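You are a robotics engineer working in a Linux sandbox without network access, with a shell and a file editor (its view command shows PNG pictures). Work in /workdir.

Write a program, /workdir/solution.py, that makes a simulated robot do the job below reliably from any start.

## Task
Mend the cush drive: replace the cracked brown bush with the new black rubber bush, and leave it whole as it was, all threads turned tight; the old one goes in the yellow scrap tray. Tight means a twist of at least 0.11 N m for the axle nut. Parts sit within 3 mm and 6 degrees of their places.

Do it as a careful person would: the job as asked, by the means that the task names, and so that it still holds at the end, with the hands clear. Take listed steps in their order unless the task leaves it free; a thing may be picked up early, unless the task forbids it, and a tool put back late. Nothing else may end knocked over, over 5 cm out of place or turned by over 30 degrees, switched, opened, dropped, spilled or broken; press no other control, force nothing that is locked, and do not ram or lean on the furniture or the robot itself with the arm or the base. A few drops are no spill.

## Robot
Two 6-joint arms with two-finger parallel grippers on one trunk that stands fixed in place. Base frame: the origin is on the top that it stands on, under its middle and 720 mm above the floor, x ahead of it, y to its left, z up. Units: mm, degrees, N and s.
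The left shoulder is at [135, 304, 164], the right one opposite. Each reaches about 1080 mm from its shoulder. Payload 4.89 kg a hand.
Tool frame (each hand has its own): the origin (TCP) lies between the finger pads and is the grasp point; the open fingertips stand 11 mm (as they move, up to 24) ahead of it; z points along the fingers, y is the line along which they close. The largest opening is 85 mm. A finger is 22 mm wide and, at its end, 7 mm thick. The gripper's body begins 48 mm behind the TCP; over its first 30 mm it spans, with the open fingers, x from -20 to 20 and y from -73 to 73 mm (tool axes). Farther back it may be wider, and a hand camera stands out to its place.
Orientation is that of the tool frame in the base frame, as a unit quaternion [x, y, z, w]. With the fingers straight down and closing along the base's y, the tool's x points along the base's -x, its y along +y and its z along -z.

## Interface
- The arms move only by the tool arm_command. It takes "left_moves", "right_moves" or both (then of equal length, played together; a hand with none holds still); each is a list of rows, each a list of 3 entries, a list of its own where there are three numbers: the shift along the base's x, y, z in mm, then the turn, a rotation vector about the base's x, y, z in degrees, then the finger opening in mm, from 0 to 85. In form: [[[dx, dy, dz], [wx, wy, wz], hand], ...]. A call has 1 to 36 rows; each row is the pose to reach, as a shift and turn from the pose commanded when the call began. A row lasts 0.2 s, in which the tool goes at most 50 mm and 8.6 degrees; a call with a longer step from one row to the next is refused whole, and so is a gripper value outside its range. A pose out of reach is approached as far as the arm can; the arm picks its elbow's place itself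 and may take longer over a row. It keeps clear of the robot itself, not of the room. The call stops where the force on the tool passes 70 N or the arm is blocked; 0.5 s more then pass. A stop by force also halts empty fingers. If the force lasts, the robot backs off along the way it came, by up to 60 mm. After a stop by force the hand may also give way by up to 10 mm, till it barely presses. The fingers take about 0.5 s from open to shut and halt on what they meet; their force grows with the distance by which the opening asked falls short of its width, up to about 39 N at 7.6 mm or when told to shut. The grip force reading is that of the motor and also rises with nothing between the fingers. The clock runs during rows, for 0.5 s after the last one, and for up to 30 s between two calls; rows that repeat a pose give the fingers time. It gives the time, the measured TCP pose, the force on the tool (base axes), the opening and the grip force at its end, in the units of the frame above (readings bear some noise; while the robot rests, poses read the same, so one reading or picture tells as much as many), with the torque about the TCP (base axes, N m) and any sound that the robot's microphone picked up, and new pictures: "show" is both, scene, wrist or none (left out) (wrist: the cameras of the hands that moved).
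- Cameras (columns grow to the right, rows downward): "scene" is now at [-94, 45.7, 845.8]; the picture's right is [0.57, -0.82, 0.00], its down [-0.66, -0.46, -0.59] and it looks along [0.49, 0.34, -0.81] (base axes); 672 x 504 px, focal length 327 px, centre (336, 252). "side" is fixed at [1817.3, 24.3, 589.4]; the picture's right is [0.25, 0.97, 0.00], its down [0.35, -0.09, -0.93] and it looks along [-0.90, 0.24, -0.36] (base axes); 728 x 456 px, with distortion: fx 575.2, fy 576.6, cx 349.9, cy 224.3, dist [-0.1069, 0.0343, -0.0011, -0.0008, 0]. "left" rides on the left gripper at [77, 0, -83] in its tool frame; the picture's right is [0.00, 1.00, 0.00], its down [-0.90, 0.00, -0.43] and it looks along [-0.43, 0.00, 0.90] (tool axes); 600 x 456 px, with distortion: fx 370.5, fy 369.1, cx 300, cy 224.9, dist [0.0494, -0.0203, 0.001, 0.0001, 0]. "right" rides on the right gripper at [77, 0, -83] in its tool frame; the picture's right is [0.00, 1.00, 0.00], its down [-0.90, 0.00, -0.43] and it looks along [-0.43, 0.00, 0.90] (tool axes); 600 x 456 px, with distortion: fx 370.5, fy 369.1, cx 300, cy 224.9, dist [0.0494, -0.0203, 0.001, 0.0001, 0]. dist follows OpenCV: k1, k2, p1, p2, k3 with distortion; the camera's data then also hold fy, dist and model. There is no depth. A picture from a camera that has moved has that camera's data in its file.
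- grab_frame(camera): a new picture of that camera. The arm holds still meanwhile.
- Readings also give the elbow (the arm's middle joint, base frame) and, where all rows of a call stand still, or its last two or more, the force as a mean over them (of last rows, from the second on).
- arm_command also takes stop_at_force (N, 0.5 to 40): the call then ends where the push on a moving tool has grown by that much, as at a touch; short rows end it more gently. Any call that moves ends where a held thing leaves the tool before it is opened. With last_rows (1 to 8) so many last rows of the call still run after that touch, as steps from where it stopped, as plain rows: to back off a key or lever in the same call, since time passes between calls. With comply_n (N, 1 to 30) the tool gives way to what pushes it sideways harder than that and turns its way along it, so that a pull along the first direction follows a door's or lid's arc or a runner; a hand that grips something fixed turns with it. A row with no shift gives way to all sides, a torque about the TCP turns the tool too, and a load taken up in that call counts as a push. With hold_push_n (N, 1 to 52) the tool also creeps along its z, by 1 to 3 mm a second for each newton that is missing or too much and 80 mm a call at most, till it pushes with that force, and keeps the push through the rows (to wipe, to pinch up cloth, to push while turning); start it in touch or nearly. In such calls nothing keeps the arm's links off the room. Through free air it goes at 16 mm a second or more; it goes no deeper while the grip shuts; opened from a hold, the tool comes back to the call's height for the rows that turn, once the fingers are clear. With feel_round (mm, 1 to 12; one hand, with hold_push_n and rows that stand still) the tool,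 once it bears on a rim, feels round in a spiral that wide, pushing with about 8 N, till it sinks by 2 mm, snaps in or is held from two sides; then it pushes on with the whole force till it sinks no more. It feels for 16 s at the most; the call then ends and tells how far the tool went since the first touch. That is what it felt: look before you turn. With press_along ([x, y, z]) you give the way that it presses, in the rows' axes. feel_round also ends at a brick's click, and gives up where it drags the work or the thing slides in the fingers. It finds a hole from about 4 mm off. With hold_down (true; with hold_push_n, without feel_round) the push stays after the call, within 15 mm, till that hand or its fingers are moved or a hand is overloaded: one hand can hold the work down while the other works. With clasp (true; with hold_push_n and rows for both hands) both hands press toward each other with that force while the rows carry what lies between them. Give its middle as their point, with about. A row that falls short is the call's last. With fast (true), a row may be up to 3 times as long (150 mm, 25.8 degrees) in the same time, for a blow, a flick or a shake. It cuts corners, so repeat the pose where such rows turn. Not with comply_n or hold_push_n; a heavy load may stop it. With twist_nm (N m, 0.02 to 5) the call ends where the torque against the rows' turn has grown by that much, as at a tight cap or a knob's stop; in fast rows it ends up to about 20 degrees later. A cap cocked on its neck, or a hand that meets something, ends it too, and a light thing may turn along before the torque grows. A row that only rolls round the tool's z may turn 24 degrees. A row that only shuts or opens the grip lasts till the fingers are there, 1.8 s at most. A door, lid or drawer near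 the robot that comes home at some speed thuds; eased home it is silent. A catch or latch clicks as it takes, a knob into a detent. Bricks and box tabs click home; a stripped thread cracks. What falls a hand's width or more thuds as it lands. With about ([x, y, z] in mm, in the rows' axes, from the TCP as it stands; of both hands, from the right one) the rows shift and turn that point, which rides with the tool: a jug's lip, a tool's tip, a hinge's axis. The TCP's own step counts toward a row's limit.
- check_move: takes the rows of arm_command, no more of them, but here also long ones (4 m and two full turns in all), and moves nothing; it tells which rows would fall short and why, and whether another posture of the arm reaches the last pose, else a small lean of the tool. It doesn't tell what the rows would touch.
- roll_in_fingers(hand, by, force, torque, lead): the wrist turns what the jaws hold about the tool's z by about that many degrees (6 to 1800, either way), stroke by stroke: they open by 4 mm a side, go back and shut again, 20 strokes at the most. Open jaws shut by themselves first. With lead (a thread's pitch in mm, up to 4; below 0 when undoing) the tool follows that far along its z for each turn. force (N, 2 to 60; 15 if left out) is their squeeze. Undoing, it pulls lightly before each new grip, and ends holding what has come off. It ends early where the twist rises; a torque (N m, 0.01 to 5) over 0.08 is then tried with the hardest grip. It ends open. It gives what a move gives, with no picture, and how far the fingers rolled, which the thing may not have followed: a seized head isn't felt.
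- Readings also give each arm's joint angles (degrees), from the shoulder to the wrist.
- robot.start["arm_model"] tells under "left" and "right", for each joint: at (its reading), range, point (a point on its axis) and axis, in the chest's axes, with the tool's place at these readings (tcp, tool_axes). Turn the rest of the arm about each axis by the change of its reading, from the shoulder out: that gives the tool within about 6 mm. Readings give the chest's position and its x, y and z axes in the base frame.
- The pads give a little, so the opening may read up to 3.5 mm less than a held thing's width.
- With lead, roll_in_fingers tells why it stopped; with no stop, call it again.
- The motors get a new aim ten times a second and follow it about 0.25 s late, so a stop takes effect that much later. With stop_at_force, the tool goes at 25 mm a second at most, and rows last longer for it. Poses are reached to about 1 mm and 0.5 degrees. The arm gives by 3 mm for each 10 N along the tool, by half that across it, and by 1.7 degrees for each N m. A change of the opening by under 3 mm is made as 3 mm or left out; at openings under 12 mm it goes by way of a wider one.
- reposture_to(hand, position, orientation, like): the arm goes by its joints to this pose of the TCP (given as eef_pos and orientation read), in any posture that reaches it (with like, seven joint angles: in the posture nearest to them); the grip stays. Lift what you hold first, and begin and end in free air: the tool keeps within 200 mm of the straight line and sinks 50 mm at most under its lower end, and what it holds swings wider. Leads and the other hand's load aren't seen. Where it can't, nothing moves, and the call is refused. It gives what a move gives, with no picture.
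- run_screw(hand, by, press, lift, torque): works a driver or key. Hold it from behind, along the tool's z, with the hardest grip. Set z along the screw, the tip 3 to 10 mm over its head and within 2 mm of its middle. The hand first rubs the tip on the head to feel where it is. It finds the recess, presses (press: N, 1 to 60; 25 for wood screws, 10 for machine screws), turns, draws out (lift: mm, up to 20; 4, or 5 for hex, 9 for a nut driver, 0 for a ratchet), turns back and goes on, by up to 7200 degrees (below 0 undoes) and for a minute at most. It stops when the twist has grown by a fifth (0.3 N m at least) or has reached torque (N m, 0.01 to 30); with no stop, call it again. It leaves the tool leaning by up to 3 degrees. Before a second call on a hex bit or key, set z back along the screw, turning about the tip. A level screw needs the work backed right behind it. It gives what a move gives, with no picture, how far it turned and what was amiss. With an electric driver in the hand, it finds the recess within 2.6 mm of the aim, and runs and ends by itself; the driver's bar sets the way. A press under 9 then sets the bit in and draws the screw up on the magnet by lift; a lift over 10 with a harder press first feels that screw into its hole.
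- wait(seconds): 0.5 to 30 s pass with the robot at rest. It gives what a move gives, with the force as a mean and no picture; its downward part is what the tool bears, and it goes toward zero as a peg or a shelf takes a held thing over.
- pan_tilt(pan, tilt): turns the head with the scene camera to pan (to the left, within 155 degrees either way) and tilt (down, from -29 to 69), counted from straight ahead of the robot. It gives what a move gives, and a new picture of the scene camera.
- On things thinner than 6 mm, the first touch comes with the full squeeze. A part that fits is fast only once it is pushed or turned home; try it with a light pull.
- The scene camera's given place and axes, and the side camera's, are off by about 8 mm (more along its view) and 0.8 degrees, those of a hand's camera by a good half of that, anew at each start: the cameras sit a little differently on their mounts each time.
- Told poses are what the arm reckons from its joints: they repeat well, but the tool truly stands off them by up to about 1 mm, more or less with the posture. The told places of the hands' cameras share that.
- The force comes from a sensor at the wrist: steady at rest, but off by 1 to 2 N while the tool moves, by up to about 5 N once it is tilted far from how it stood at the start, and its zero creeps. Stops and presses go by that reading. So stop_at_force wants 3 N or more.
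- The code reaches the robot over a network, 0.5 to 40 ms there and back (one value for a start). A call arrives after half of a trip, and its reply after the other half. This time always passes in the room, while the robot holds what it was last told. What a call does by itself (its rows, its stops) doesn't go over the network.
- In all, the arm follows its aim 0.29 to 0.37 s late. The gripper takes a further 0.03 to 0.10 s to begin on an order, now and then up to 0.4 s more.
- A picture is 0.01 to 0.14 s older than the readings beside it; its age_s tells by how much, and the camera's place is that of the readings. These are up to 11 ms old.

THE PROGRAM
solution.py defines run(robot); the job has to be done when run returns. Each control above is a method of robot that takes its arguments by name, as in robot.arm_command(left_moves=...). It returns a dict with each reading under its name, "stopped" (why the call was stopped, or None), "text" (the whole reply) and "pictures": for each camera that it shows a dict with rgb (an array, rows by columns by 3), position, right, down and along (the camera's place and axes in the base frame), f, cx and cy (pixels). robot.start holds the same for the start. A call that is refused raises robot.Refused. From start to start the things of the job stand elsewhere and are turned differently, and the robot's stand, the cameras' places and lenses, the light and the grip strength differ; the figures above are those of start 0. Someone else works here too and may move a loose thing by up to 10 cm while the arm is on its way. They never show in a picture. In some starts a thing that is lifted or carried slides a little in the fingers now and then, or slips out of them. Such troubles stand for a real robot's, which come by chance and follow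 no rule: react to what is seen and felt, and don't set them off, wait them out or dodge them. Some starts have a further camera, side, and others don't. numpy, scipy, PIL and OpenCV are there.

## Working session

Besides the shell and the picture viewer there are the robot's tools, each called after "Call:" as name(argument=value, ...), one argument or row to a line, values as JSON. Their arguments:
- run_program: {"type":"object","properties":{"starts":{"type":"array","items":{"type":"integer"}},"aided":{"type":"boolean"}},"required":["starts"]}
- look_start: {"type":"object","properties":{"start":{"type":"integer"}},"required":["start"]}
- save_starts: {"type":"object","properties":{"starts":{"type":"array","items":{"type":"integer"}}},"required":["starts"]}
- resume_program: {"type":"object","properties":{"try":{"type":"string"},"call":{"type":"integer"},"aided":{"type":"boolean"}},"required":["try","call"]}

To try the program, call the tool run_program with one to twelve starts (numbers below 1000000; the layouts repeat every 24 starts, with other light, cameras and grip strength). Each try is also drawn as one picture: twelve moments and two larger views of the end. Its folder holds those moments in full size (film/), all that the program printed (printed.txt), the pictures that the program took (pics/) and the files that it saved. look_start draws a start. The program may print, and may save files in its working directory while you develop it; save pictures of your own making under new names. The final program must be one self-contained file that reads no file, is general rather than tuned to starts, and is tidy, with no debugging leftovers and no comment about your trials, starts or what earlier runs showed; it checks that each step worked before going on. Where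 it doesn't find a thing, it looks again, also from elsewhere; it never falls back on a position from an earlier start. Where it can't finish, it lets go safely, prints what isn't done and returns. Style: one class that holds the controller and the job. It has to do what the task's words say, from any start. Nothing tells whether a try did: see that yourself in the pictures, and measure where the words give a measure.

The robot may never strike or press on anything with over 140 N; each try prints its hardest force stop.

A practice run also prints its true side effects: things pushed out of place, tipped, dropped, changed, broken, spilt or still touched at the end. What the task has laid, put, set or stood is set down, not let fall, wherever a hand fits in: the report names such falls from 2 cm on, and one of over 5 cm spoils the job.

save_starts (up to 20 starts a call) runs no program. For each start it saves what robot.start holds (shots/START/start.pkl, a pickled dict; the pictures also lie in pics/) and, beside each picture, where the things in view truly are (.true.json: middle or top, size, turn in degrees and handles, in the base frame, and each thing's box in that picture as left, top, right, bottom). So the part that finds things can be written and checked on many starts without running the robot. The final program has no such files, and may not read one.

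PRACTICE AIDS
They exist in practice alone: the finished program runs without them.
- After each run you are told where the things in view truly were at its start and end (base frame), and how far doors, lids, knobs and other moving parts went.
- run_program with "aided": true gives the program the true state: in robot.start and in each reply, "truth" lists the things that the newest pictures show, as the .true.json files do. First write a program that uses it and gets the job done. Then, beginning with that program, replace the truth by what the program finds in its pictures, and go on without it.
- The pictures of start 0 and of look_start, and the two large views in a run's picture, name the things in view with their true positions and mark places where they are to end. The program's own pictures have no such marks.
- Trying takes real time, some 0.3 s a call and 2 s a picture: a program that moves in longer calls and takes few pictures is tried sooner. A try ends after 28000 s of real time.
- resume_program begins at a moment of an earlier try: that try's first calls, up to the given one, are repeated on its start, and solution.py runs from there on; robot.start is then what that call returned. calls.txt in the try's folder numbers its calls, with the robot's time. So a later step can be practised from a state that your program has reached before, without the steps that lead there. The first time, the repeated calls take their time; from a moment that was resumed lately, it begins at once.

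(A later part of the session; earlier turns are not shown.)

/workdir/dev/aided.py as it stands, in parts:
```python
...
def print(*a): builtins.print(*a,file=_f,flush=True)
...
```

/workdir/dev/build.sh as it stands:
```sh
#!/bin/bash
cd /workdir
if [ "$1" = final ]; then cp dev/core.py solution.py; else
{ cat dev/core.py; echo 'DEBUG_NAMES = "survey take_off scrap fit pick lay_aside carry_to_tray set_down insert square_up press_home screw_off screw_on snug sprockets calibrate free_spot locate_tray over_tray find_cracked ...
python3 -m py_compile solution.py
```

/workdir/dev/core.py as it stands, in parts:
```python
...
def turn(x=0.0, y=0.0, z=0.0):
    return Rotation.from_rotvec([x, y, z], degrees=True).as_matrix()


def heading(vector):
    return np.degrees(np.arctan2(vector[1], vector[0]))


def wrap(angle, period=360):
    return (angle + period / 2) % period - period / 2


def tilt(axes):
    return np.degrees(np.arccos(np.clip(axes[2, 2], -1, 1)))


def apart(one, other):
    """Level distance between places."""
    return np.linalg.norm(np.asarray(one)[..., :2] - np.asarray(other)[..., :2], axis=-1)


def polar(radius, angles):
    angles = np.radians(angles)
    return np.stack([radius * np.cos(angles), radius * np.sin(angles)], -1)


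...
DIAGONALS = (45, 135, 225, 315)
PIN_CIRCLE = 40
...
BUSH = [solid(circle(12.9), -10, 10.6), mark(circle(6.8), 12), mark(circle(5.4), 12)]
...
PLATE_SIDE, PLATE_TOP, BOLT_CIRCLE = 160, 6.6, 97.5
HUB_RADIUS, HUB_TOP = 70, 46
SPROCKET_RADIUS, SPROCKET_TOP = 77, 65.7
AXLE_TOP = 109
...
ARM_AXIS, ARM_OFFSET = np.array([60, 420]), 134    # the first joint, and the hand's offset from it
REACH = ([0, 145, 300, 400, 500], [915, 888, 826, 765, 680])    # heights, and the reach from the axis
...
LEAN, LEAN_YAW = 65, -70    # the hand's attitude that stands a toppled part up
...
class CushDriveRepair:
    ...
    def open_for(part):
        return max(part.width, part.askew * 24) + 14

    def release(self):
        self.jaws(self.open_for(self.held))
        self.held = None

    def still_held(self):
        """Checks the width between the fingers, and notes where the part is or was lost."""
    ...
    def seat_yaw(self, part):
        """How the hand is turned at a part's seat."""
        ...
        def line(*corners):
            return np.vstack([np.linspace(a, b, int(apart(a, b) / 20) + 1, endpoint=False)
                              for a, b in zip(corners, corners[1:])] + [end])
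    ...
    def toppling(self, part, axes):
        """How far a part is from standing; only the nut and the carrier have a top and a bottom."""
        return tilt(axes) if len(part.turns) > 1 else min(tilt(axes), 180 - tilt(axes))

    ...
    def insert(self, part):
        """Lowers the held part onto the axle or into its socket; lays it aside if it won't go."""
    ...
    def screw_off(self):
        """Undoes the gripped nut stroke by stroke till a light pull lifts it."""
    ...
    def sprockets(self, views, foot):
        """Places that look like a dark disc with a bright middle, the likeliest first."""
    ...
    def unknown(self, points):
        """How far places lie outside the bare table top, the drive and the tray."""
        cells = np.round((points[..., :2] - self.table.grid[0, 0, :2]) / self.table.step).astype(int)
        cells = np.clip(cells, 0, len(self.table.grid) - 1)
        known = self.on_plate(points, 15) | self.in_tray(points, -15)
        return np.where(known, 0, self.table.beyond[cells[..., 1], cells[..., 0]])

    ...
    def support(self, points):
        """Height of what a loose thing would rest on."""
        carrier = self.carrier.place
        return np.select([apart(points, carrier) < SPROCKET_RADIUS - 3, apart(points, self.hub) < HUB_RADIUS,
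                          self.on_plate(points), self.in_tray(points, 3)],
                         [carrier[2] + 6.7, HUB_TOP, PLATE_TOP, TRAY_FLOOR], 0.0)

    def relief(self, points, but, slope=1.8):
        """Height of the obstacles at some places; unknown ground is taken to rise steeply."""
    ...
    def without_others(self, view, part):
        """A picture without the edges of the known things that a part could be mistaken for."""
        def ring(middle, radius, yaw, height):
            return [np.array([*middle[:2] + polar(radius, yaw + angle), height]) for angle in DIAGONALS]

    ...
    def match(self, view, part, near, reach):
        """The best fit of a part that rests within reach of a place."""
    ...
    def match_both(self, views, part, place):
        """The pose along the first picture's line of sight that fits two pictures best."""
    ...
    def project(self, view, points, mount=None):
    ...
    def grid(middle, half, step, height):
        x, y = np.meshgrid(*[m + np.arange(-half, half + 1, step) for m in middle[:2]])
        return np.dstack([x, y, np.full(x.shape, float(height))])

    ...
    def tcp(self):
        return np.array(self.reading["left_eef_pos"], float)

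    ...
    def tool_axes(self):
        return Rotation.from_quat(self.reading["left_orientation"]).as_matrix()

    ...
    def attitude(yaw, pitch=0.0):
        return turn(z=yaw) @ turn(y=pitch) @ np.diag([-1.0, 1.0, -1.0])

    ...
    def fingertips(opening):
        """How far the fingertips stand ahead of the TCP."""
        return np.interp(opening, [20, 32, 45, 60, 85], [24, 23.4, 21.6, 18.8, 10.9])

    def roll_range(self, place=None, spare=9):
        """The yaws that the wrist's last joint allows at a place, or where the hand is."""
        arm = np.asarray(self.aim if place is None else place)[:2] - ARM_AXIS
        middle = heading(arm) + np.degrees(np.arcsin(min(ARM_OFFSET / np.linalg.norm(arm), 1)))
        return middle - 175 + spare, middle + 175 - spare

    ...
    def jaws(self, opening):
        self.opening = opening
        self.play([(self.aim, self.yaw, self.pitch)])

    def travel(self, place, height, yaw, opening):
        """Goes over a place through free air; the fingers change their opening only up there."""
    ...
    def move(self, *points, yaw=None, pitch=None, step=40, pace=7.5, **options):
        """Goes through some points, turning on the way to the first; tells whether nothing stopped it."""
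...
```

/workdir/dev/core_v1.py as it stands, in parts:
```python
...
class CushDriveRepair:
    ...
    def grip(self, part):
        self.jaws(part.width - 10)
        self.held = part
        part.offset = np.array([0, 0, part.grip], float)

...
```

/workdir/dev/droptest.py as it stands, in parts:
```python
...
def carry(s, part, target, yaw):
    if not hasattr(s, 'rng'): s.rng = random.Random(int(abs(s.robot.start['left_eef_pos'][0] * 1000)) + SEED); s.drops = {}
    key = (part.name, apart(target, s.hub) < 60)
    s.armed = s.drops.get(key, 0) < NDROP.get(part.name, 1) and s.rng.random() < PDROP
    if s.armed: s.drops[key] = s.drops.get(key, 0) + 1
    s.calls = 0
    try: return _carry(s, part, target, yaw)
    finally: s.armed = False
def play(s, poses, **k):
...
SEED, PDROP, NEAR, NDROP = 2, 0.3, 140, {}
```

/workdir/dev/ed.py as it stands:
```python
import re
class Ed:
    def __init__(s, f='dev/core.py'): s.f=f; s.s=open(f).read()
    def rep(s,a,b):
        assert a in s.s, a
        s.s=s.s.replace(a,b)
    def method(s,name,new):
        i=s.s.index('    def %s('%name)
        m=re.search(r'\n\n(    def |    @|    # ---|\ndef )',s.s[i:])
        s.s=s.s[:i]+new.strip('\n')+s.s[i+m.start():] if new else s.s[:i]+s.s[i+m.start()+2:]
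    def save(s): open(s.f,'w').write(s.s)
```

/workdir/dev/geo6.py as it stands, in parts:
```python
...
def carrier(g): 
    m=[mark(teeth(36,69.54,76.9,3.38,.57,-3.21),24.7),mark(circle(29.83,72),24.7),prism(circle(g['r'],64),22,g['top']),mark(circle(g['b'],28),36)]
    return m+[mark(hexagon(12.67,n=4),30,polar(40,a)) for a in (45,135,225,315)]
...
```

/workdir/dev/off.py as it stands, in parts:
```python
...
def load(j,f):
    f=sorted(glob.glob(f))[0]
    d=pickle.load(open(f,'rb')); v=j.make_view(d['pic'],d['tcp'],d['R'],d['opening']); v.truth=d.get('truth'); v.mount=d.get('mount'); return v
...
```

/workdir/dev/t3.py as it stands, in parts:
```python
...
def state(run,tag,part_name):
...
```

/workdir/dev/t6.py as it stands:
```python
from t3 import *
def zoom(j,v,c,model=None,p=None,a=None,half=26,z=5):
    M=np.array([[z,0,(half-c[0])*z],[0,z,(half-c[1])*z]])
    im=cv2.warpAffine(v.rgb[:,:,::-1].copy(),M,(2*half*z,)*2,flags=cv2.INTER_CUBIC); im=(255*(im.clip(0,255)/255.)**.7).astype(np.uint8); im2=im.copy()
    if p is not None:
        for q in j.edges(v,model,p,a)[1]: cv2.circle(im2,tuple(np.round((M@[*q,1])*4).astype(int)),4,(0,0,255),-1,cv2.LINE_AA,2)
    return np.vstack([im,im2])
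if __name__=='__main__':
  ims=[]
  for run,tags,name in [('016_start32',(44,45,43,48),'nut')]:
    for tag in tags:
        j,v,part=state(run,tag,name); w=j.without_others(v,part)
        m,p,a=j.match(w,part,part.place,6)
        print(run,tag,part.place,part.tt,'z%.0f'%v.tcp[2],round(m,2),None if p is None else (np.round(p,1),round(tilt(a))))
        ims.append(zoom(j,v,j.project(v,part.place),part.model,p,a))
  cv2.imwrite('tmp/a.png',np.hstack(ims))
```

```bash
cd /workdir; chmod +x dev/*.sh; cat > dev/seq.sh <<'E'
#!/bin/bash
grep -E "^DROP|^LANDED|-> (pick|insert|set_down|see_loose|locate) |^(take_off|scrap|fit)|Error|left the tool|passed its limit" runs/$1/log.txt | sed -E "s/^ *//; s/cpu.*//; s/, /,/g; s/-> see_loose \(([-0-9.]+).*/\1/; s/-> locate None \(\[([0-9]+)[^,]*,([0-9]+)[^,]*,([-0-9]+)[^]]*\],yaw[-0-9.]+ tilt([0-9]+),(.).*/@\1,\2,\3t\4\5/; s/-> pick True/P/; s/-> pick False/P!/; s/-> insert True/I/; s/-> insert False/I!/; s/-> set_down True/S/; s/-> set_down False/S!/; s/^DROP.*/DROP/; s/^LANDED[a-z ]*\[([-0-9]+).0,([-0-9]+).0,([-0-9]+).0\] r=[0-9]+ tilt ([0-9]+).*/<\1,\2,\3t\4>/; s/^\. .*left the tool.*/SLIP/; s/^\. .*passed its limit.*/HIT/; s/^(take_off|scrap|fit) \((.* )?(\w*)\)/\n\1 \3:/; s/ +$//" | tr '\n' ' ' | sed -E 's/ +(take_off|scrap|fit)/\n\1/g' | grep -E "DROP|SLIP|HIT|!"
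E
chmod +x dev/seq.sh; for s in 46 47 48 49 50 51 54; do echo "== $s"; dev/seq.sh 019_start$s; done
```

```text
== 46
take_off washer: @700,375,92t0T P DROP <645,379,70t0> 0.00 0.93 @646,379,73t15F P S 0.97 @384,393,3t0F
take_off spacer: @700,375,83t0T P DROP <626,252,12t90> 0.00 0.50 0.00 0.39 @626,251,12t89F P S 0.91 @391,310,6t0F
scrap : @728,347,44t0T P DROP 0.00 0.56 @858,304,13t88F P! 0.00 0.60 @896,258,14t85F P S 0.53 0.00 @924,371,17t88F
== 47
take_off washer: @699,374,92t0T P DROP <659,361,73t10> 0.00 0.79 @658,360,73t15F P! 0.46 0.95 @638,377,69t0F P S 0.98 @390,278,3t0F
fit bush: 0.89 @537,453,12t0F P DROP I! <731,277,13t90> 0.00 0.63 @730,276,13t85F P DROP <-642,681,-708t0> 0.00 0.00 0.00 0.00 0.00 0.00 0.00 0.00 0.00 0.00 0.00 0.30 0.00 0.00 
== 48
take_off washer: @699,375,92t0T P DROP <644,378,70t0> 0.00 0.94 @643,378,69t0F P S 0.98 @384,392,3t0F
take_off spacer: @699,375,83t0T P DROP <658,363,72t0> 0.00 0.81 @656,364,74t16F P S 0.92 @405,291,6t0F
fit carrier: 0.93 @516,363,18t0F P DROP I! <530,360,18t0> 0.00 0.91 @529,360,18t0F P I
fit spacer: 0.90 @405,290,6t0F P DROP I! <604,351,6t180> 0.00 0.92 @603,351,6t0F P I
== 49
take_off washer: @699,375,92t0T P DROP <660,378,70t0> 0.00 0.88 @659,379,69t0F P! 0.80 @659,380,69t0F P! 0.71 @659,382,69t0F P! 0.64 @660,383,69t0F P! 0.58 @659,383,69t0F P! 0.52 0.28 0.31 @660,383,69t0F P S 0.96 @379,376,3t0F
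fit spacer: 0.82 @404,304,6t0F P DROP I! <591,350,6t0> 0.20 0.86 @590,351,6t0F P I
fit nut: 0.83 @576,259,6t0F P DROP I! <667,347,76t20> 0.00 0.45 0.33 0.00 0.00 0.00 0.22 @666,348,75t21F P S 0.74 @575,259,6t0F P I 
== 50
take_off nut: @699,374,102t0T P SLIP 0.86 @833,280,6t0F
take_off spacer: @699,374,83t0T P DROP <546,389,12t90> 0.00 0.33 0.34 0.47 0.32 0.25 @544,388,12t89F P S 0.87 @394,409,6t0F
take_off carrier: @699,374,59t0T P DROP <548,295,18t0> 0.00 0.85 @547,294,18t0F
fit nut: 0.85 @833,280,6t0F P DROP I! <756,373,76t110> 0.00 0.71 @756,373,75t113F P DROP <851,310,6t180> 0.00 0.90 @850,309,8t165F P S 0.39 0.00 0.00 0.23 0.00 0.00 0.28 0.43 0.00 @829,287,10t104F P S 0.86 @831,272,6t0F P I 
== 51
take_off nut: @700,375,102t0T P DROP <753,375,72t0> 0.00 0.89 @752,375,71t0F P S 0.89 @838,273,6t0F
take_off spacer: @700,375,83t0T P DROP <602,352,6t180> 0.00 0.90 @602,352,6t0F P S 0.91 @400,297,6t0F
take_off carrier: @700,375,59t0T P DROP <601,293,27t16> 0.00 0.42 0.45 @601,292,23t0F P S 0.91 @518,355,18t0F
fit bush: 0.88 @428,441,12t0F P DROP I! <758,276,12t0> 0.00 0.80 @759,276,12t0F P I
fit nut: 0.87 @838,273,6t0F P DROP I! <759,385,72t0> 0.00 0.89 @759,385,71t0F P S 0.82 @838,273,6t0F P I 
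== 54
take_off nut: @700,374,102t0T P DROP <581,381,6t0> 0.00 0.82 @581,381,6t0F P S 0.84 @389,392,6t0F
take_off washer: @700,374,92t0T P DROP <615,307,11t32> 0.00 0.73 @616,308,3t0F
fit spacer: 0.90 @408,300,6t0F P! 0.00 0.88 @335,357,6t0F P I
fit washer: 0.73 @616,308,3t0F P SLIP I! 0.00 0.32 0.30 0.32 0.97 @570,284,3t0F P I
fit nut: 0.83 @388,392,6t0F P DROP I! <671,372,75t83> 0.00 0.00 0.44 0.00 0.58 @671,371,77t89F P S 0.87 @382,410,6t0F P SLIP I! 0.79 @381,409,6t0F P I 
```

```bash
cd /workdir; python3 - <<'E'
import sys; sys.path.insert(0,'dev')
from ed import Ed
e=Ed()
e.method("stances",'''
    def stances(self, part):
        """The ways a part may rest; it stands upright unless it has been handled."""
        spins, slants = part.turns, [(35, 45, 0), (65, 30, 0), (90, 20, 0)]
        if part is self.nut:
            slants = [(27, 45, 0), (27, 45, 30), (110, 15, 0), (180, 90, 0)]
        elif part is self.carrier:
            spins = heading(part.axes[:, 0]) + spins
            slants = [(slant, step, spin) for slant, step in ((15, 45), (30, 30)) for spin in np.arange(0, 90, 7.5)]
        stances = [turn(z=spin) for spin in spins]
        if part.hang is not None:
            stances += [turn(z=yaw) @ turn(y=slant) @ turn(z=spin)
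                        for slant, step, spin in slants for yaw in range(0, 360, step)]
        return stances
''')
e.save()
E
cat > dev/t10.py <<'E'
from t6 import *
ims=[]
for run,tags in [('019_start55',(17,18)),('019_start55',(21,22)),('019_start53',(30,31)),('019_start51',(19,20))]:
    if run=='019_start51':
        fs=sorted(glob.glob(f'runs/{run}/*_see_loose_carrier.pkl')); tags=(int(fs[0].split('/')[-1][:2]),)*2; tags=(tags[0],tags[0]+1)
    j,v,part=state(run,tags[0],'carrier'); v2=load(j,f'runs/{run}/{tags[1]:02d}_*'); vs=[j.without_others(x,part) for x in (v,v2)]
    t=time.time(); m,p,a=j.match(vs[0],part,v.tcp,15)
    if p is None: print(run,'none'); continue
    m2,p2,a2=j.match_both(vs,part,p)
    print(run,tags,part.place,part.tt,round(m,2),np.round(p,1),round(tilt(a)),'|',round(m2,2),np.round(p2,1),round(tilt(a2)),round(heading(a2[:,2])),'%.1fs'%(time.time()-t))
    ims.append(zoom(j,v,j.project(v,p2),part.model,p2,a2,half=150,z=1))
cv2.imwrite('tmp/a.png',np.hstack(ims))
E
python3 dev/t10.py
```

```text
019_start55 (17, 18) [618. 342.  35.] 30 0.34 [616.9 341.4  38.1] 32 | 0.62 [618.3 341.7  38.2] 30 -176 6.9s
019_start55 (21, 22) [618. 342.  35.] 30 0.51 [617.1 342.3  38.1] 32 | 0.62 [618.3 341.8  38.2] 30 -176 6.8s
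019_start53 (30, 31) [587. 404.  29.] 17 0.72 [587.1 404.8  29. ] 17 | 0.79 [586.9 404.6  30. ] 16 172 6.9s
019_start51 none
```

View /workdir/tmp/a.png

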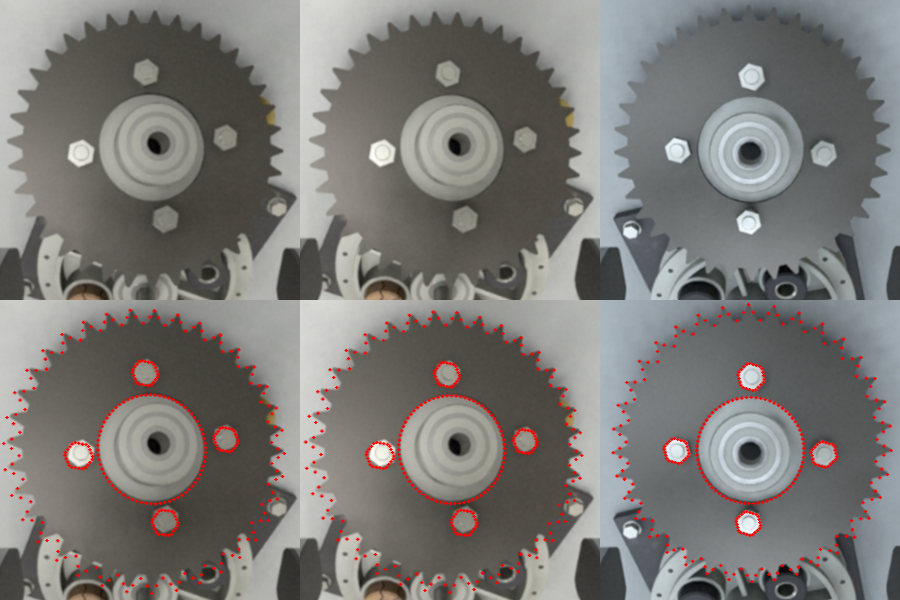

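```bash
cd /workdir; python3 - <<'E'
import sys; sys.path.insert(0,'dev')
from ed import Ed
e=Ed()
e.rep("min(part.radius, 45) * lean","min(part.radius, PIN_CIRCLE) * lean")
e.method("pick",'''
    def pick(self, part):
        """Grips a part where it was last seen and draws it off its seat."""
        part.askew = tilt(part.axes) > 1
        target, yaw, pitch = self.grip_pose(part)
        above = target - 35 * self.attitude(yaw, pitch)[:, 2]
        self.travel(above, max(above[2], (AXLE_TOP + 30) * (apart(above, self.hub) < 100)), yaw, self.open_for(part))
        if apart(self.tcp, above) > 25:
            raise RuntimeError(f"the {part.name} is out of reach")
        if pitch:
            self.move(above, pitch=pitch, step=10)
        self.grips.append(Record(place=part.place, yaw=yaw))
        if not self.move(target, step=4, stop_at_force=8) and self.tcp[2] > target[2] + 4:
            return False
        self.held = part
        part.offset = np.array([0, 0, (part.place - self.aim) @ self.aim_axes[:, 2]])
        part.hang = self.tool_axes.T @ part.axes
        self.jaws(0 if part.askew else part.width - 10)
        if not self.still_held():
            return False
        if part.fitted and part is self.nut:
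            self.screw_off()
        elif part.fitted and part.model is BUSH:
            self.move(self.aim + [0, 0, 21], step=3)
        elif not self.move(self.aim + [0, 0, 8], step=2, stop_at_force=25):
            self.release()
            return False
        part.fitted = False
        return self.still_held()

    def grip_pose(self, part):
        """Place, yaw and pitch of the hand; it leans with a carrier that lies askew."""
        axis = part.axes[:, 2]
        if part.askew and part is self.carrier:
            return part.place + (part.grip + 3.5) * axis, wrap(heading(axis), 180), np.copysign(tilt(part.axes), axis[0])
        height = part.place[2] + part.grip
        if part.askew:
            height = max(part.place[2] - 6, self.support(part.place) + 1.5) + self.fingertips(part.width)
        yaw = self.seat_yaw(part) if part.fitted else self.grip_yaw(part, part.place)
        return np.array([*part.place[:2], height]), yaw, 0.0

    def grips_at(self, place):
        """The hand's yaws in earlier grips at a place."""
        return [grip.yaw for grip in self.grips if apart(grip.place, place) < 10]
''')
e.rep("self.gripped_at = [], [], []","self.grips = [], [], []")
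e.rep("0.06 * sum(apart(place, other) < 10 for other in self.gripped_at)","0.06 * len(self.grips_at(place))")
e.rep("""        return wrap(self.hub_yaw, 90)
""","""        if self.held is None:
            return wrap(self.hub_yaw, 90)
        return wrap(self.yaw + self.hub_yaw - heading(part.axes[:, 0]))
""")
e.rep('''        """How the hand is turned at a part's seat."""''','''        """How the hand is turned at a part's seat; what it brings back goes on turned as it was."""''')
e.method("grip_yaw",'''
    def grip_yaw(self, part, place):
        """The turn of the hand that keeps fingers, knuckles and camera clear of other things."""
        yaws, dislikes = np.arange(-120, 166, 15), 0
        toppled = 1 < tilt(part.axes) < 160
        if part is self.carrier:
            yaws = [self.yaw] if self.held else heading(part.axes[:, 0]) + np.array([0, 90, -90])
        elif toppled and self.held:
            yaws = self.yaw + 180 - heading(part.axes[:, 2]) + np.array([0, 45, -45])
        elif toppled:
            yaws, dislikes = heading(part.axes[:, 2]) + np.array([180, 0, 90, -90]), [0, 3, 12, 12]
        elif part is self.nut and not self.held:
            yaws = heading(part.axes[:, 0]) + np.arange(30, 390, 60)
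        yaws = wrap(np.array(yaws) - 20) + 20
        half = self.open_for(part) / 2
        hand = np.array([[x, side * y, z] for side in (-1, 1) for xs, y, z in (
            ((-11, 0, 11), half + 3, 24), ((-13, 0, 13), half + 10, 24), ((-15, 15), half + 24, -5),
            ((-22, 22), 62, -30), ((-22, 22), 75, -45), ((57, 77, 100), 25, -58), ((57, 77, 100), 0, -58)) for x in xs])
        costs = dislikes + 0.01 * np.abs(yaws) + 1e6 * (yaws != np.clip(yaws, *self.roll_range(place)))
        for index, yaw in enumerate(yaws):
            points = place + [0, 0, part.grip] + hand @ self.attitude(yaw).T
            costs[index] += np.maximum(self.relief(points, part) - points[:, 2], 0).sum()
            costs[index] += 8 * sum(abs(wrap(yaw - earlier, 180)) < 20 for earlier in self.grips_at(place))
        return yaws[np.argmin(costs)]
''')
e.rep("""        arrived = self.move(way[0], pitch=0, step=10) and self.play([(*pose, 0) for pose in poses])
""","""        arrived = (self.move(way[0], step=10) and (not self.pitch or self.move(way[0], pitch=0))
                   and self.play([(*pose, 0) for pose in poses]))
""")
e.rep("""            leaned = turn(y=LEAN) @ turn(z=-self.yaw) @ part.axes
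            rights = self.toppling(part, leaned) < self.toppling(part, part.axes) - 25
""","""            level, leaned = [self.toppling(part, self.attitude(0, pitch) @ part.hang) for pitch in (0, LEAN)]
            rights = leaned < level - 25
""")
e.rep("""        first, last = [(heading(place - self.hub[:2]) - 90) % 360 + 90 for place in (start, end)]
        bearings = np.linspace(first, last, int(abs(last - first) / 10) + 2)
        return line(start, *self.hub[:2] + polar(115, bearings), end)
""","""        first, last = [(heading(place - self.hub[:2]) - 90) % 360 + 90 for place in (start, end)]
        bearings = np.linspace(first, last, int(abs(last - first) / 8) + 2)
        radii = np.interp(np.abs(wrap(bearings - self.hub_yaw, 90)), [10, 45], [112, 136])
        return line(start, *self.hub[:2] + polar(radii, bearings), end)
""")
e.rep("goes round the hub instead","goes round the plate instead")
# studs and boss in the relief
e.rep("""        for other in self.parts:
            if other is not but and other.place is not None:
                heights.append((apart(points, other.place) < other.radius + 4) * (other.place[2] + other.height / 2))
        return np.max(heights, 0)
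""","""        for other in self.parts:
            if other is not but and other is not self.carrier and other.place is not None:
                heights.append((apart(points, other.place) < other.radius + 4) * (other.place[2] + other.height / 2))
        if but is not self.carrier:
            middle = self.carrier.place
            for place, width, rise in [(middle, 81, 6.7), (middle, 31, 18)] + [(stud, 9, 12) for stud in self.studs()]:
                heights.append((apart(points, place) < width) * (middle[2] + rise))
        return np.max(heights, 0)

    def studs(self):
        """The heads of the carrier's pins."""
        return self.carrier.place + np.c_[polar(PIN_CIRCLE, DIAGONALS), np.full(4, 9.5)] @ self.carrier.axes.T
""")
e.rep("(radius < SPROCKET_RADIUS + 3) * (SPROCKET_TOP if self.carrier.fitted else HUB_TOP),","(radius < HUB_RADIUS + 4) * HUB_TOP,")
e.rep("""            place, yaw = self.carrier.place, heading(self.carrier.axes[:, 0])
            drums += [(stud, 7.5, 3) for stud in ring(place, PIN_CIRCLE, yaw, place[2] + 9.5)]
            drums += [(place + [0, 0, 16], 17, 1)]
""","""            drums += [(stud, 7.5, 3) for stud in self.studs()] + [(self.carrier.place + [0, 0, 16], 17, 1)]
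""")
e.rep("""        def ring(middle, radius, yaw, height):
            return [np.array([*middle[:2] + polar(radius, yaw + angle), height]) for angle in DIAGONALS]

        drums = [(bolt, 7, 1) for bolt in ring(self.hub, BOLT_CIRCLE, self.hub_yaw, 8)]
""","""        def ring(radius, height):
            return [self.hub + [*polar(radius, self.hub_yaw + angle), height] for angle in DIAGONALS]

        drums = [(bolt, 7, 1) for bolt in ring(BOLT_CIRCLE, 8)]
""")
e.rep("ring(self.hub, PIN_CIRCLE, self.hub_yaw, HUB_TOP + 5)","ring(PIN_CIRCLE, HUB_TOP + 5)")
# headings are kept
e.rep("""        spins, slants = part.turns, [(35""","""        slants = [(35""")
e.rep("""            spins = heading(part.axes[:, 0]) + spins
""","")
e.rep("stances = [turn(z=spin) for spin in spins]","stances = [turn(z=heading(part.axes[:, 0]) + spin) for spin in part.turns]")
e.rep("turns = self.hub_yaw + np.arange(-10, 11, 2.5) if part is self.carrier else part.turns","turns = self.hub_yaw + np.array(np.arange(-10, 11, 2.5) if part is self.carrier else part.turns)")
e.rep("""        return merit - 0.06""","""        if part is self.carrier:
            axes = axes @ turn(z=90 * round(wrap(heading(part.axes[:, 0]) - heading(axes[:, 0])) / 90))
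        return merit - 0.06""")
# search area
e.rep("LEAN, LEAN_YAW","SWEEP = 250           # how far to either side of its first joint the arm searches\nLEAN, LEAN_YAW") if False else None
e.rep("VANTAGES = (","SWEEP = 250           # how far to either side of its first joint the arm goes in a search\nVANTAGES = (")
e.rep("""            found += zip(merit[peaks], grid[peaks])
""","""            peaks &= self.searchable(grid)
            found += zip(merit[peaks], grid[peaks])
""")
e.rep("""    @staticmethod
    def distinct(""","""    @staticmethod
    def searchable(points):
        return (np.abs(points[..., 1] - ARM_AXIS[1]) < SWEEP) & (np.abs(apart(points, ARM_AXIS) - 570) < 340)

    @staticmethod
    def distinct(""")
e.rep("(apart(cells, ARM_AXIS) < REACH[1][0])]","self.searchable(cells)]")
e.rep("return self.sprockets([view], 25)","return [place for place in self.sprockets([view], 25) if self.unknown(place) < 85]")
e.save()
E
python3 dev/t10.py; sed -i "s/^SEED, PDROP.*/SEED, PDROP, NEAR, NDROP = 3, 0.22, 125, {}/" dev/droptest.py; python3 - <<'E'
s=open('/workdir/dev/droptest.py').read()
s=s.replace("s.rng.random() < PDROP","s.rng.random() < PDROP * (3 if part is s.carrier else 1)")
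open('/workdir/dev/droptest.py','w').write(s)
E
dev/build.sh dbg dev/droptest.py
```

```text
019_start55 (17, 18) [618. 342.  35.] 30 0.34 [616.9 341.4  38.1] 32 | 0.62 [618.3 341.7  38.2] 30 -176 6.8s
019_start55 (21, 22) [618. 342.  35.] 30 0.51 [617.1 342.3  38.1] 32 | 0.62 [618.3 341.8  38.2] 30 -176 6.6s
019_start53 (30, 31) [587. 404.  29.] 17 0.72 [587.1 404.8  29. ] 17 | 0.79 [586.9 404.6  30. ] 16 172 6.5s
019_start51 none  File "<stdin>", line 116
    """The heads of the carrier's pins."""
                               ^
SyntaxError: unterminated string literal (detected at line 116)
```

Call:
run_program(
  starts=[56,57,58,59,60,61,62,63,64,65],
  aided=true,
)

```text
start 56: the program ran to its end; ended at 771 s after 370 calls; force stops 0; side effects: none; picture: runs/020_start56/film.png
truly, at the start (base frame, mm): sprocket carrier middle [700.0, 375.0, 59.0], turned 0.0 degrees; wheel spacer middle [700.0, 375.0, 83.0], turned 0.0 degrees; thick axle washer middle [700.0, 375.0, 93.0], turned 0.0 degrees; black rubber bush middle [498.0, 267.0, 12.0], turned 7.0 degrees; axle nut middle [700.0, 375.0, 102.0], turned 0.0 degrees; cracked brown bush middle [728.0, 347.0, 44.0], turned 0.0 degrees; scrap top [920.0, 375.0, 4.0], turned 0.0 degrees; leaflet middle [701.0, 586.0, 133.0], turned -1.0 degrees
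truly, at the end (base frame, mm): sprocket carrier middle [700.0, 375.0, 59.0], turned 90.0 degrees; wheel spacer middle [700.0, 375.0, 83.0], turned -107.0 degrees; thick axle washer middle [700.0, 375.0, 93.0], turned 0.0 degrees; black rubber bush middle [728.0, 347.0, 44.0], turned -38.0 degrees; axle nut middle [700.0, 375.0, 102.0], turned 147.0 degrees; cracked brown bush middle [925.0, 375.0, 16.0], turned 45.0 degrees; scrap top [920.0, 375.0, 4.0], turned 0.0 degrees; leaflet middle [701.0, 586.0, 133.0], turned -1.0 degrees; yellow scrap tray middle [920.0, 375.0, 15.0], turned 0.0 degrees
The cush drive is mended and the axle nut is tight.

start 57: the program ran to its end; ended at 658 s after 281 calls; force stops 0; side effects: cd bush4 on the floor; picture: runs/020_start57/film.png
truly, at the start (base frame, mm): sprocket carrier middle [700.0, 375.0, 59.0], turned 0.0 degrees; wheel spacer middle [700.0, 375.0, 83.0], turned 0.0 degrees; thick axle washer middle [700.0, 375.0, 93.0], turned 0.0 degrees; black rubber bush middle [672.0, 347.0, 44.0], turned 0.0 degrees; black rubber bush middle [624.0, 281.0, 12.0], turned -120.0 degrees; axle nut middle [700.0, 375.0, 102.0], turned 0.0 degrees; cracked brown bush middle [728.0, 347.0, 44.0], turned 0.0 degrees; scrap top [920.0, 375.0, 4.0], turned 0.0 degrees
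truly, at the end (base frame, mm): sprocket carrier middle [513.0, 375.0, 18.0], turned 3.0 degrees; wheel spacer middle [406.0, 300.0, 6.0], turned -14.0 degrees; thick axle washer middle [379.0, 375.0, 4.0], turned 0.0 degrees; black rubber bush middle [728.0, 403.0, 44.0], turned 0.0 degrees; black rubber bush middle [672.0, 403.0, 44.0], turned 0.0 degrees; black rubber bush middle [672.0, 347.0, 44.0], turned 0.0 degrees; black rubber bush middle [1923.0, 126.0, -708.0], turned -20.0 degrees; axle nut middle [836.0, 276.0, 6.0], turned 90.0 degrees; cracked brown bush middle [927.0, 375.0, 16.0], turned 45.0 degrees; scrap top [921.0, 375.0, 4.0], turned 0.0 degrees; yellow scrap tray middle [921.0, 375.0, 15.0], turned 0.0 degrees; leaflet middle [761.0, 660.0, 133.0], turned 12.0 degrees
Stopped: the new bush isn't found. Not done: fit the new bush; fit the sprocket carrier; fit the spacer; fit the washer; fit the axle nut.

start 58: the program ran to its end; ended at 796 s after 390 calls; force stops 2, the hardest at 70 N; side effects: none; picture: runs/020_start58/film.png
truly, at the start (base frame, mm): sprocket carrier middle [700.0, 375.0, 59.0], turned 0.0 degrees; wheel spacer middle [700.0, 375.0, 83.0], turned 0.0 degrees; thick axle washer middle [700.0, 375.0, 93.0], turned 0.0 degrees; black rubber bush middle [728.0, 403.0, 44.0], turned 0.0 degrees; black rubber bush middle [672.0, 347.0, 44.0], turned 0.0 degrees; black rubber bush middle [481.0, 336.0, 12.0], turned -45.0 degrees; axle nut middle [700.0, 375.0, 102.0], turned 0.0 degrees; cracked brown bush middle [728.0, 347.0, 44.0], turned 0.0 degrees; scrap top [920.0, 375.0, 4.0], turned 0.0 degrees; leaflet middle [678.0, 663.0, 133.0], turned 7.0 degrees
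truly, at the end (base frame, mm): sprocket carrier middle [700.0, 375.0, 59.0], turned 0.0 degrees; wheel spacer middle [700.0, 375.0, 83.0], turned -13.0 degrees; thick axle washer middle [700.0, 375.0, 93.0], turned 0.0 degrees; black rubber bush middle [728.0, 403.0, 44.0], turned 0.0 degrees; black rubber bush middle [728.0, 347.0, 44.0], turned -70.0 degrees; axle nut middle [700.0, 375.0, 102.0], turned -152.0 degrees; cracked brown bush middle [924.0, 375.0, 16.0], turned 45.0 degrees; scrap top [920.0, 375.0, 4.0], turned 0.0 degrees; leaflet middle [678.0, 663.0, 133.0], turned 7.0 degrees; yellow scrap tray middle [920.0, 375.0, 15.0], turned 0.0 degrees
The cush drive is mended and the axle nut is tight.

start 59: the program ran to its end; ended at 388 s after 204 calls; force stops 0; side effects: none; picture: runs/020_start59/film.png
truly, at the start (base frame, mm): sprocket carrier middle [700.0, 375.0, 59.0], turned 0.0 degrees; wheel spacer middle [700.0, 375.0, 83.0], turned 0.0 degrees; thick axle washer middle [700.0, 375.0, 93.0], turned 0.0 degrees; black rubber bush middle [513.0, 382.0, 12.0], turned 97.0 degrees; axle nut middle [700.0, 375.0, 102.0], turned 0.0 degrees; scrap top [920.0, 375.0, 4.0], turned 0.0 degrees
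truly, at the end (base frame, mm): sprocket carrier middle [668.0, 371.0, 84.0], turned -29.0 degrees; wheel spacer middle [565.0, 323.0, 6.0], turned 0.0 degrees; thick axle washer middle [578.0, 393.0, 4.0], turned 0.0 degrees; black rubber bush middle [728.0, 347.0, 44.0], turned 52.0 degrees; axle nut middle [574.0, 257.0, 6.0], turned 90.0 degrees; cracked brown bush middle [923.0, 375.0, 16.0], turned 44.0 degrees; scrap top [920.0, 375.0, 4.0], turned 0.0 degrees; leaflet middle [804.0, 626.0, 133.0], turned -13.0 degrees
Stopped: the hand was stopped on its way. Not done: fit the sprocket carrier; fit the spacer; fit the washer; fit the axle nut.

start 60: the program ran to its end; ended at 644 s after 292 calls; force stops 0; side effects: none; picture: runs/020_start60/film.png
truly, at the start (base frame, mm): sprocket carrier middle [700.0, 375.0, 59.0], turned 0.0 degrees; wheel spacer middle [700.0, 375.0, 83.0], turned 0.0 degrees; thick axle washer middle [700.0, 375.0, 93.0], turned 0.0 degrees; black rubber bush middle [672.0, 347.0, 44.0], turned 0.0 degrees; black rubber bush middle [388.0, 364.0, 12.0], turned 117.0 degrees; axle nut middle [700.0, 375.0, 102.0], turned 0.0 degrees; scrap top [920.0, 375.0, 4.0], turned 0.0 degrees; leaflet middle [678.0, 694.0, 133.0], turned 20.0 degrees
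truly, at the end (base frame, mm): sprocket carrier middle [613.0, 381.0, 35.0], turned -40.0 degrees; wheel spacer middle [404.0, 293.0, 6.0], turned -1.0 degrees; thick axle washer middle [584.0, 252.0, 4.0], turned -1.0 degrees; black rubber bush middle [728.0, 403.0, 44.0], turned 0.0 degrees; black rubber bush middle [672.0, 403.0, 44.0], turned 0.0 degrees; black rubber bush middle [672.0, 347.0, 44.0], turned 0.0 degrees; black rubber bush middle [388.0, 364.0, 12.0], turned 117.0 degrees; axle nut middle [832.0, 282.0, 6.0], turned 150.0 degrees; cracked brown bush middle [728.0, 347.0, 44.0], turned 0.0 degrees; scrap top [920.0, 375.0, 4.0], turned 0.0 degrees; yellow scrap tray middle [920.0, 375.0, 15.0], turned 0.0 degrees; leaflet middle [678.0, 694.0, 133.0], turned 20.0 degrees
Stopped: the sprocket carrier isn't found. Not done: take off the sprocket carrier; put the cracked bush in the tray; fit the new bush; fit the sprocket carrier; fit the spacer; fit the washer; fit the axle nut.

start 61: the program ran to its end; ended at 996 s after 324 calls; force stops 0; side effects: none; picture: runs/020_start61/film.png
truly, at the start (base frame, mm): sprocket carrier middle [700.0, 375.0, 59.0], turned 0.0 degrees; wheel spacer middle [700.0, 375.0, 83.0], turned 0.0 degrees; thick axle washer middle [700.0, 375.0, 93.0], turned 0.0 degrees; black rubber bush middle [565.0, 337.0, 12.0], turned 72.0 degrees; axle nut middle [700.0, 375.0, 102.0], turned 0.0 degrees; cracked brown bush middle [728.0, 347.0, 44.0], turned 0.0 degrees; scrap top [920.0, 375.0, 4.0], turned 0.0 degrees; leaflet middle [638.0, 699.0, 133.0], turned -3.0 degrees
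truly, at the end (base frame, mm): sprocket carrier middle [447.0, 384.0, 18.0], turned 0.0 degrees; wheel spacer middle [574.0, 396.0, 6.0], turned 0.0 degrees; thick axle washer middle [523.0, 270.0, 4.0], turned 0.0 degrees; black rubber bush middle [728.0, 403.0, 44.0], turned 0.0 degrees; black rubber bush middle [672.0, 403.0, 44.0], turned 0.0 degrees; black rubber bush middle [672.0, 347.0, 44.0], turned 0.0 degrees; black rubber bush middle [565.0, 337.0, 12.0], turned 72.0 degrees; axle nut middle [580.0, 276.0, 6.0], turned 90.0 degrees; cracked brown bush middle [874.0, 309.0, 13.0], turned -105.0 degrees; scrap top [921.0, 375.0, 4.0], turned 0.0 degrees; yellow scrap tray middle [921.0, 375.0, 15.0], turned 0.0 degrees; leaflet middle [638.0, 699.0, 133.0], turned -3.0 degrees
Stopped: the cracked bush isn't found. Not done: put the cracked bush in the tray; fit the new bush; fit the sprocket carrier; fit the spacer; fit the washer; fit the axle nut.

start 62: the program ran to its end; ended at 550 s after 284 calls; force stops 0; side effects: none; picture: runs/020_start62/film.png
truly, at the start (base frame, mm): sprocket carrier middle [700.0, 375.0, 59.0], turned 0.0 degrees; wheel spacer middle [700.0, 375.0, 83.0], turned 0.0 degrees; thick axle washer middle [700.0, 375.0, 93.0], turned 0.0 degrees; black rubber bush middle [728.0, 403.0, 44.0], turned 0.0 degrees; black rubber bush middle [794.0, 382.0, 12.0], turned -128.0 degrees; axle nut middle [700.0, 375.0, 102.0], turned 0.0 degrees; cracked brown bush middle [728.0, 347.0, 44.0], turned 0.0 degrees; scrap top [920.0, 375.0, 4.0], turned 0.0 degrees; leaflet middle [578.0, 688.0, 133.0], turned 4.0 degrees
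truly, at the end (base frame, mm): sprocket carrier middle [700.0, 375.0, 59.0], turned 0.0 degrees; wheel spacer middle [700.0, 375.0, 83.0], turned 4.0 degrees; thick axle washer middle [700.0, 375.0, 93.0], turned 0.0 degrees; black rubber bush middle [728.0, 403.0, 44.0], turned 0.0 degrees; black rubber bush middle [728.0, 347.0, 44.0], turned -144.0 degrees; axle nut middle [700.0, 375.0, 102.0], turned -94.0 degrees; cracked brown bush middle [924.0, 375.0, 16.0], turned 45.0 degrees; scrap top [920.0, 375.0, 4.0], turned 0.0 degrees; yellow scrap tray middle [920.0, 375.0, 15.0], turned 0.0 degrees; leaflet middle [578.0, 688.0, 133.0], turned 4.0 degrees
The cush drive is mended and the axle nut is tight.

start 63: the program ran to its end; ended at 462 s after 213 calls; force stops 0; side effects: none; picture: runs/020_start63/film.png
truly, at the start (base frame, mm): sprocket carrier middle [700.0, 375.0, 59.0], turned 0.0 degrees; wheel spacer middle [700.0, 375.0, 83.0], turned 0.0 degrees; thick axle washer middle [700.0, 375.0, 93.0], turned 0.0 degrees; black rubber bush middle [672.0, 347.0, 44.0], turned 0.0 degrees; black rubber bush middle [658.0, 276.0, 12.0], turned 20.0 degrees; axle nut middle [700.0, 375.0, 102.0], turned 0.0 degrees; scrap top [920.0, 375.0, 4.0], turned 0.0 degrees; leaflet middle [602.0, 646.0, 133.0], turned -4.0 degrees
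truly, at the end (base frame, mm): sprocket carrier middle [613.0, 387.0, 39.0], turned 35.0 degrees; wheel spacer middle [409.0, 303.0, 6.0], turned -1.0 degrees; thick axle washer middle [574.0, 255.0, 4.0], turned 0.0 degrees; black rubber bush middle [728.0, 403.0, 44.0], turned 0.0 degrees; black rubber bush middle [672.0, 403.0, 44.0], turned 0.0 degrees; black rubber bush middle [672.0, 347.0, 44.0], turned 0.0 degrees; black rubber bush middle [658.0, 276.0, 12.0], turned 20.0 degrees; axle nut middle [388.0, 393.0, 6.0], turned 90.0 degrees; cracked brown bush middle [728.0, 347.0, 44.0], turned 0.0 degrees; scrap top [920.0, 375.0, 4.0], turned 0.0 degrees; leaflet middle [602.0, 646.0, 133.0], turned -4.0 degrees; yellow scrap tray middle [920.0, 375.0, 15.0], turned 0.0 degrees
Stopped: the sprocket carrier can't be laid aside. Not done: take off the sprocket carrier; put the cracked bush in the tray; fit the new bush; fit the sprocket carrier; fit the spacer; fit the washer; fit the axle nut.

start 64: the program ran to its end; ended at 566 s after 283 calls; force stops 0; side effects: none; picture: runs/020_start64/film.png
truly, at the start (base frame, mm): sprocket carrier middle [700.0, 375.0, 59.0], turned 0.0 degrees; wheel spacer middle [700.0, 375.0, 83.0], turned 0.0 degrees; thick axle washer middle [700.0, 375.0, 93.0], turned 0.0 degrees; black rubber bush middle [691.0, 245.0, 12.0], turned -28.0 degrees; axle nut middle [700.0, 375.0, 102.0], turned 0.0 degrees; scrap top [920.0, 375.0, 4.0], turned 0.0 degrees; leaflet middle [617.0, 664.0, 133.0], turned 9.0 degrees
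truly, at the end (base frame, mm): sprocket carrier middle [618.0, 345.0, 35.0], turned -15.0 degrees; wheel spacer middle [405.0, 300.0, 6.0], turned -19.0 degrees; thick axle washer middle [577.0, 258.0, 4.0], turned -140.0 degrees; black rubber bush middle [728.0, 403.0, 44.0], turned 0.0 degrees; black rubber bush middle [672.0, 403.0, 44.0], turned 0.0 degrees; black rubber bush middle [672.0, 347.0, 44.0], turned 0.0 degrees; black rubber bush middle [728.0, 347.0, 44.0], turned -73.0 degrees; axle nut middle [385.0, 393.0, 6.0], turned 91.0 degrees; cracked brown bush middle [923.0, 375.0, 16.0], turned 45.0 degrees; scrap top [920.0, 375.0, 4.0], turned 0.0 degrees; leaflet middle [617.0, 664.0, 133.0], turned 9.0 degrees
Stopped: the hand was stopped on its way. Not done: fit the sprocket carrier; fit the spacer; fit the washer; fit the axle nut.

start 65: the program ran to its end; ended at 219 s after 112 calls; force stops 0; side effects: none; picture: runs/020_start65/film.png
truly, at the start (base frame, mm): sprocket carrier middle [700.0, 375.0, 59.0], turned 0.0 degrees; wheel spacer middle [700.0, 375.0, 83.0], turned 0.0 degrees; thick axle washer middle [700.0, 375.0, 93.0], turned 0.0 degrees; black rubber bush middle [486.0, 443.0, 12.0], turned -47.0 degrees; axle nut middle [700.0, 375.0, 102.0], turned 0.0 degrees; cracked brown bush middle [728.0, 347.0, 44.0], turned 0.0 degrees; scrap top [920.0, 375.0, 4.0], turned 0.0 degrees; leaflet middle [636.0, 625.0, 133.0], turned -13.0 degrees
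truly, at the end (base frame, mm): sprocket carrier middle [700.0, 375.0, 59.0], turned 0.0 degrees; wheel spacer middle [403.0, 396.0, 6.0], turned 0.0 degrees; thick axle washer middle [388.0, 276.0, 4.0], turned 0.0 degrees; black rubber bush middle [486.0, 443.0, 12.0], turned -47.0 degrees; axle nut middle [823.0, 303.0, 6.0], turned 90.0 degrees; cracked brown bush middle [728.0, 347.0, 44.0], turned 0.0 degrees; scrap top [920.0, 375.0, 4.0], turned 0.0 degrees; leaflet middle [636.0, 625.0, 133.0], turned -13.0 degrees; yellow scrap tray middle [920.0, 375.0, 15.0], turned 0.0 degrees
))
    ~~~~~~~~~^^^^^^^^^^^^^^^^^^^^^^^^^^
  File "solution.py", line 1133, in jaws
    self.play([(self.aim, self.yaw, self.pitch)])
    ~~~~~~~~~^^^^^^^^^^^^^^^^^^^^^^^^^^^^^^^^^^^^
  File "solution.py", line 1273, in play
    _log('DROP', s.held.name, np.round(poses[n][0]), 'r=%.0f' % apart(poses[n][0], s.hub))
                                       ~~~~~^^^
IndexError: list index out of range
```

```bash
cd /workdir; ls; ls dev; wc -l dev/core.py dev/core_v2.py; cat dev/build.sh; cat dev/ed.py
```

```text
__pycache__
dev
pics
runs
shots
solution.py
start0
tmp
after.sh
aided.py
base.py
build.sh
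chk1.py
chk2.py
chk3.py
core.py
core_v1.py
core_v2.py
dbg.py
drops.sh
droptest.py
e1.py
e2.py
e3.py
e4.py
e5.py
e6.py
e7.py
ed.py
geo0.py
geo1.py
geo2.py
geo3.py
geo4.py
geo5.py
geo6.py
lg.sh
mont.py
off.py
pm.py
seq.sh
slips.py
t1.py
t10.py
t2.py
t3.py
t4.py
t5.py
t6.py
t7.py
t8.py
t9.py
vis.py
  1204 dev/core.py
  1203 dev/core_v2.py
  2407 total
#!/bin/bash
cd /workdir
if [ "$1" = final ]; then cp dev/core.py solution.py; else
{ cat dev/core.py; echo 'DEBUG_NAMES = "survey take_off scrap fit pick lay_aside carry_to_tray set_down insert square_up press_home screw_off screw_on snug sprockets calibrate free_spot locate_tray over_tray find_cracked_bush locate see_fitted see_loose candidates match match_both'" $EXTRA"'"'; cat dev/dbg.py; for f in "${@:2}"; do cat $f; done; } > solution.py; fi
python3 -m py_compile solution.py
import re
class Ed:
    def __init__(s, f='dev/core.py'): s.f=f; s.s=open(f).read()
    def rep(s,a,b):
        assert a in s.s, a
        s.s=s.s.replace(a,b)
    def method(s,name,new):
        i=s.s.index('    def %s('%name)
        m=re.search(r'\n\n(    def |    @|    # ---|\ndef )',s.s[i:])
        s.s=s.s[:i]+new.strip('\n')+s.s[i+m.start():] if new else s.s[:i]+s.s[i+m.start()+2:]
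    def save(s): open(s.f,'w').write(s.s)
```

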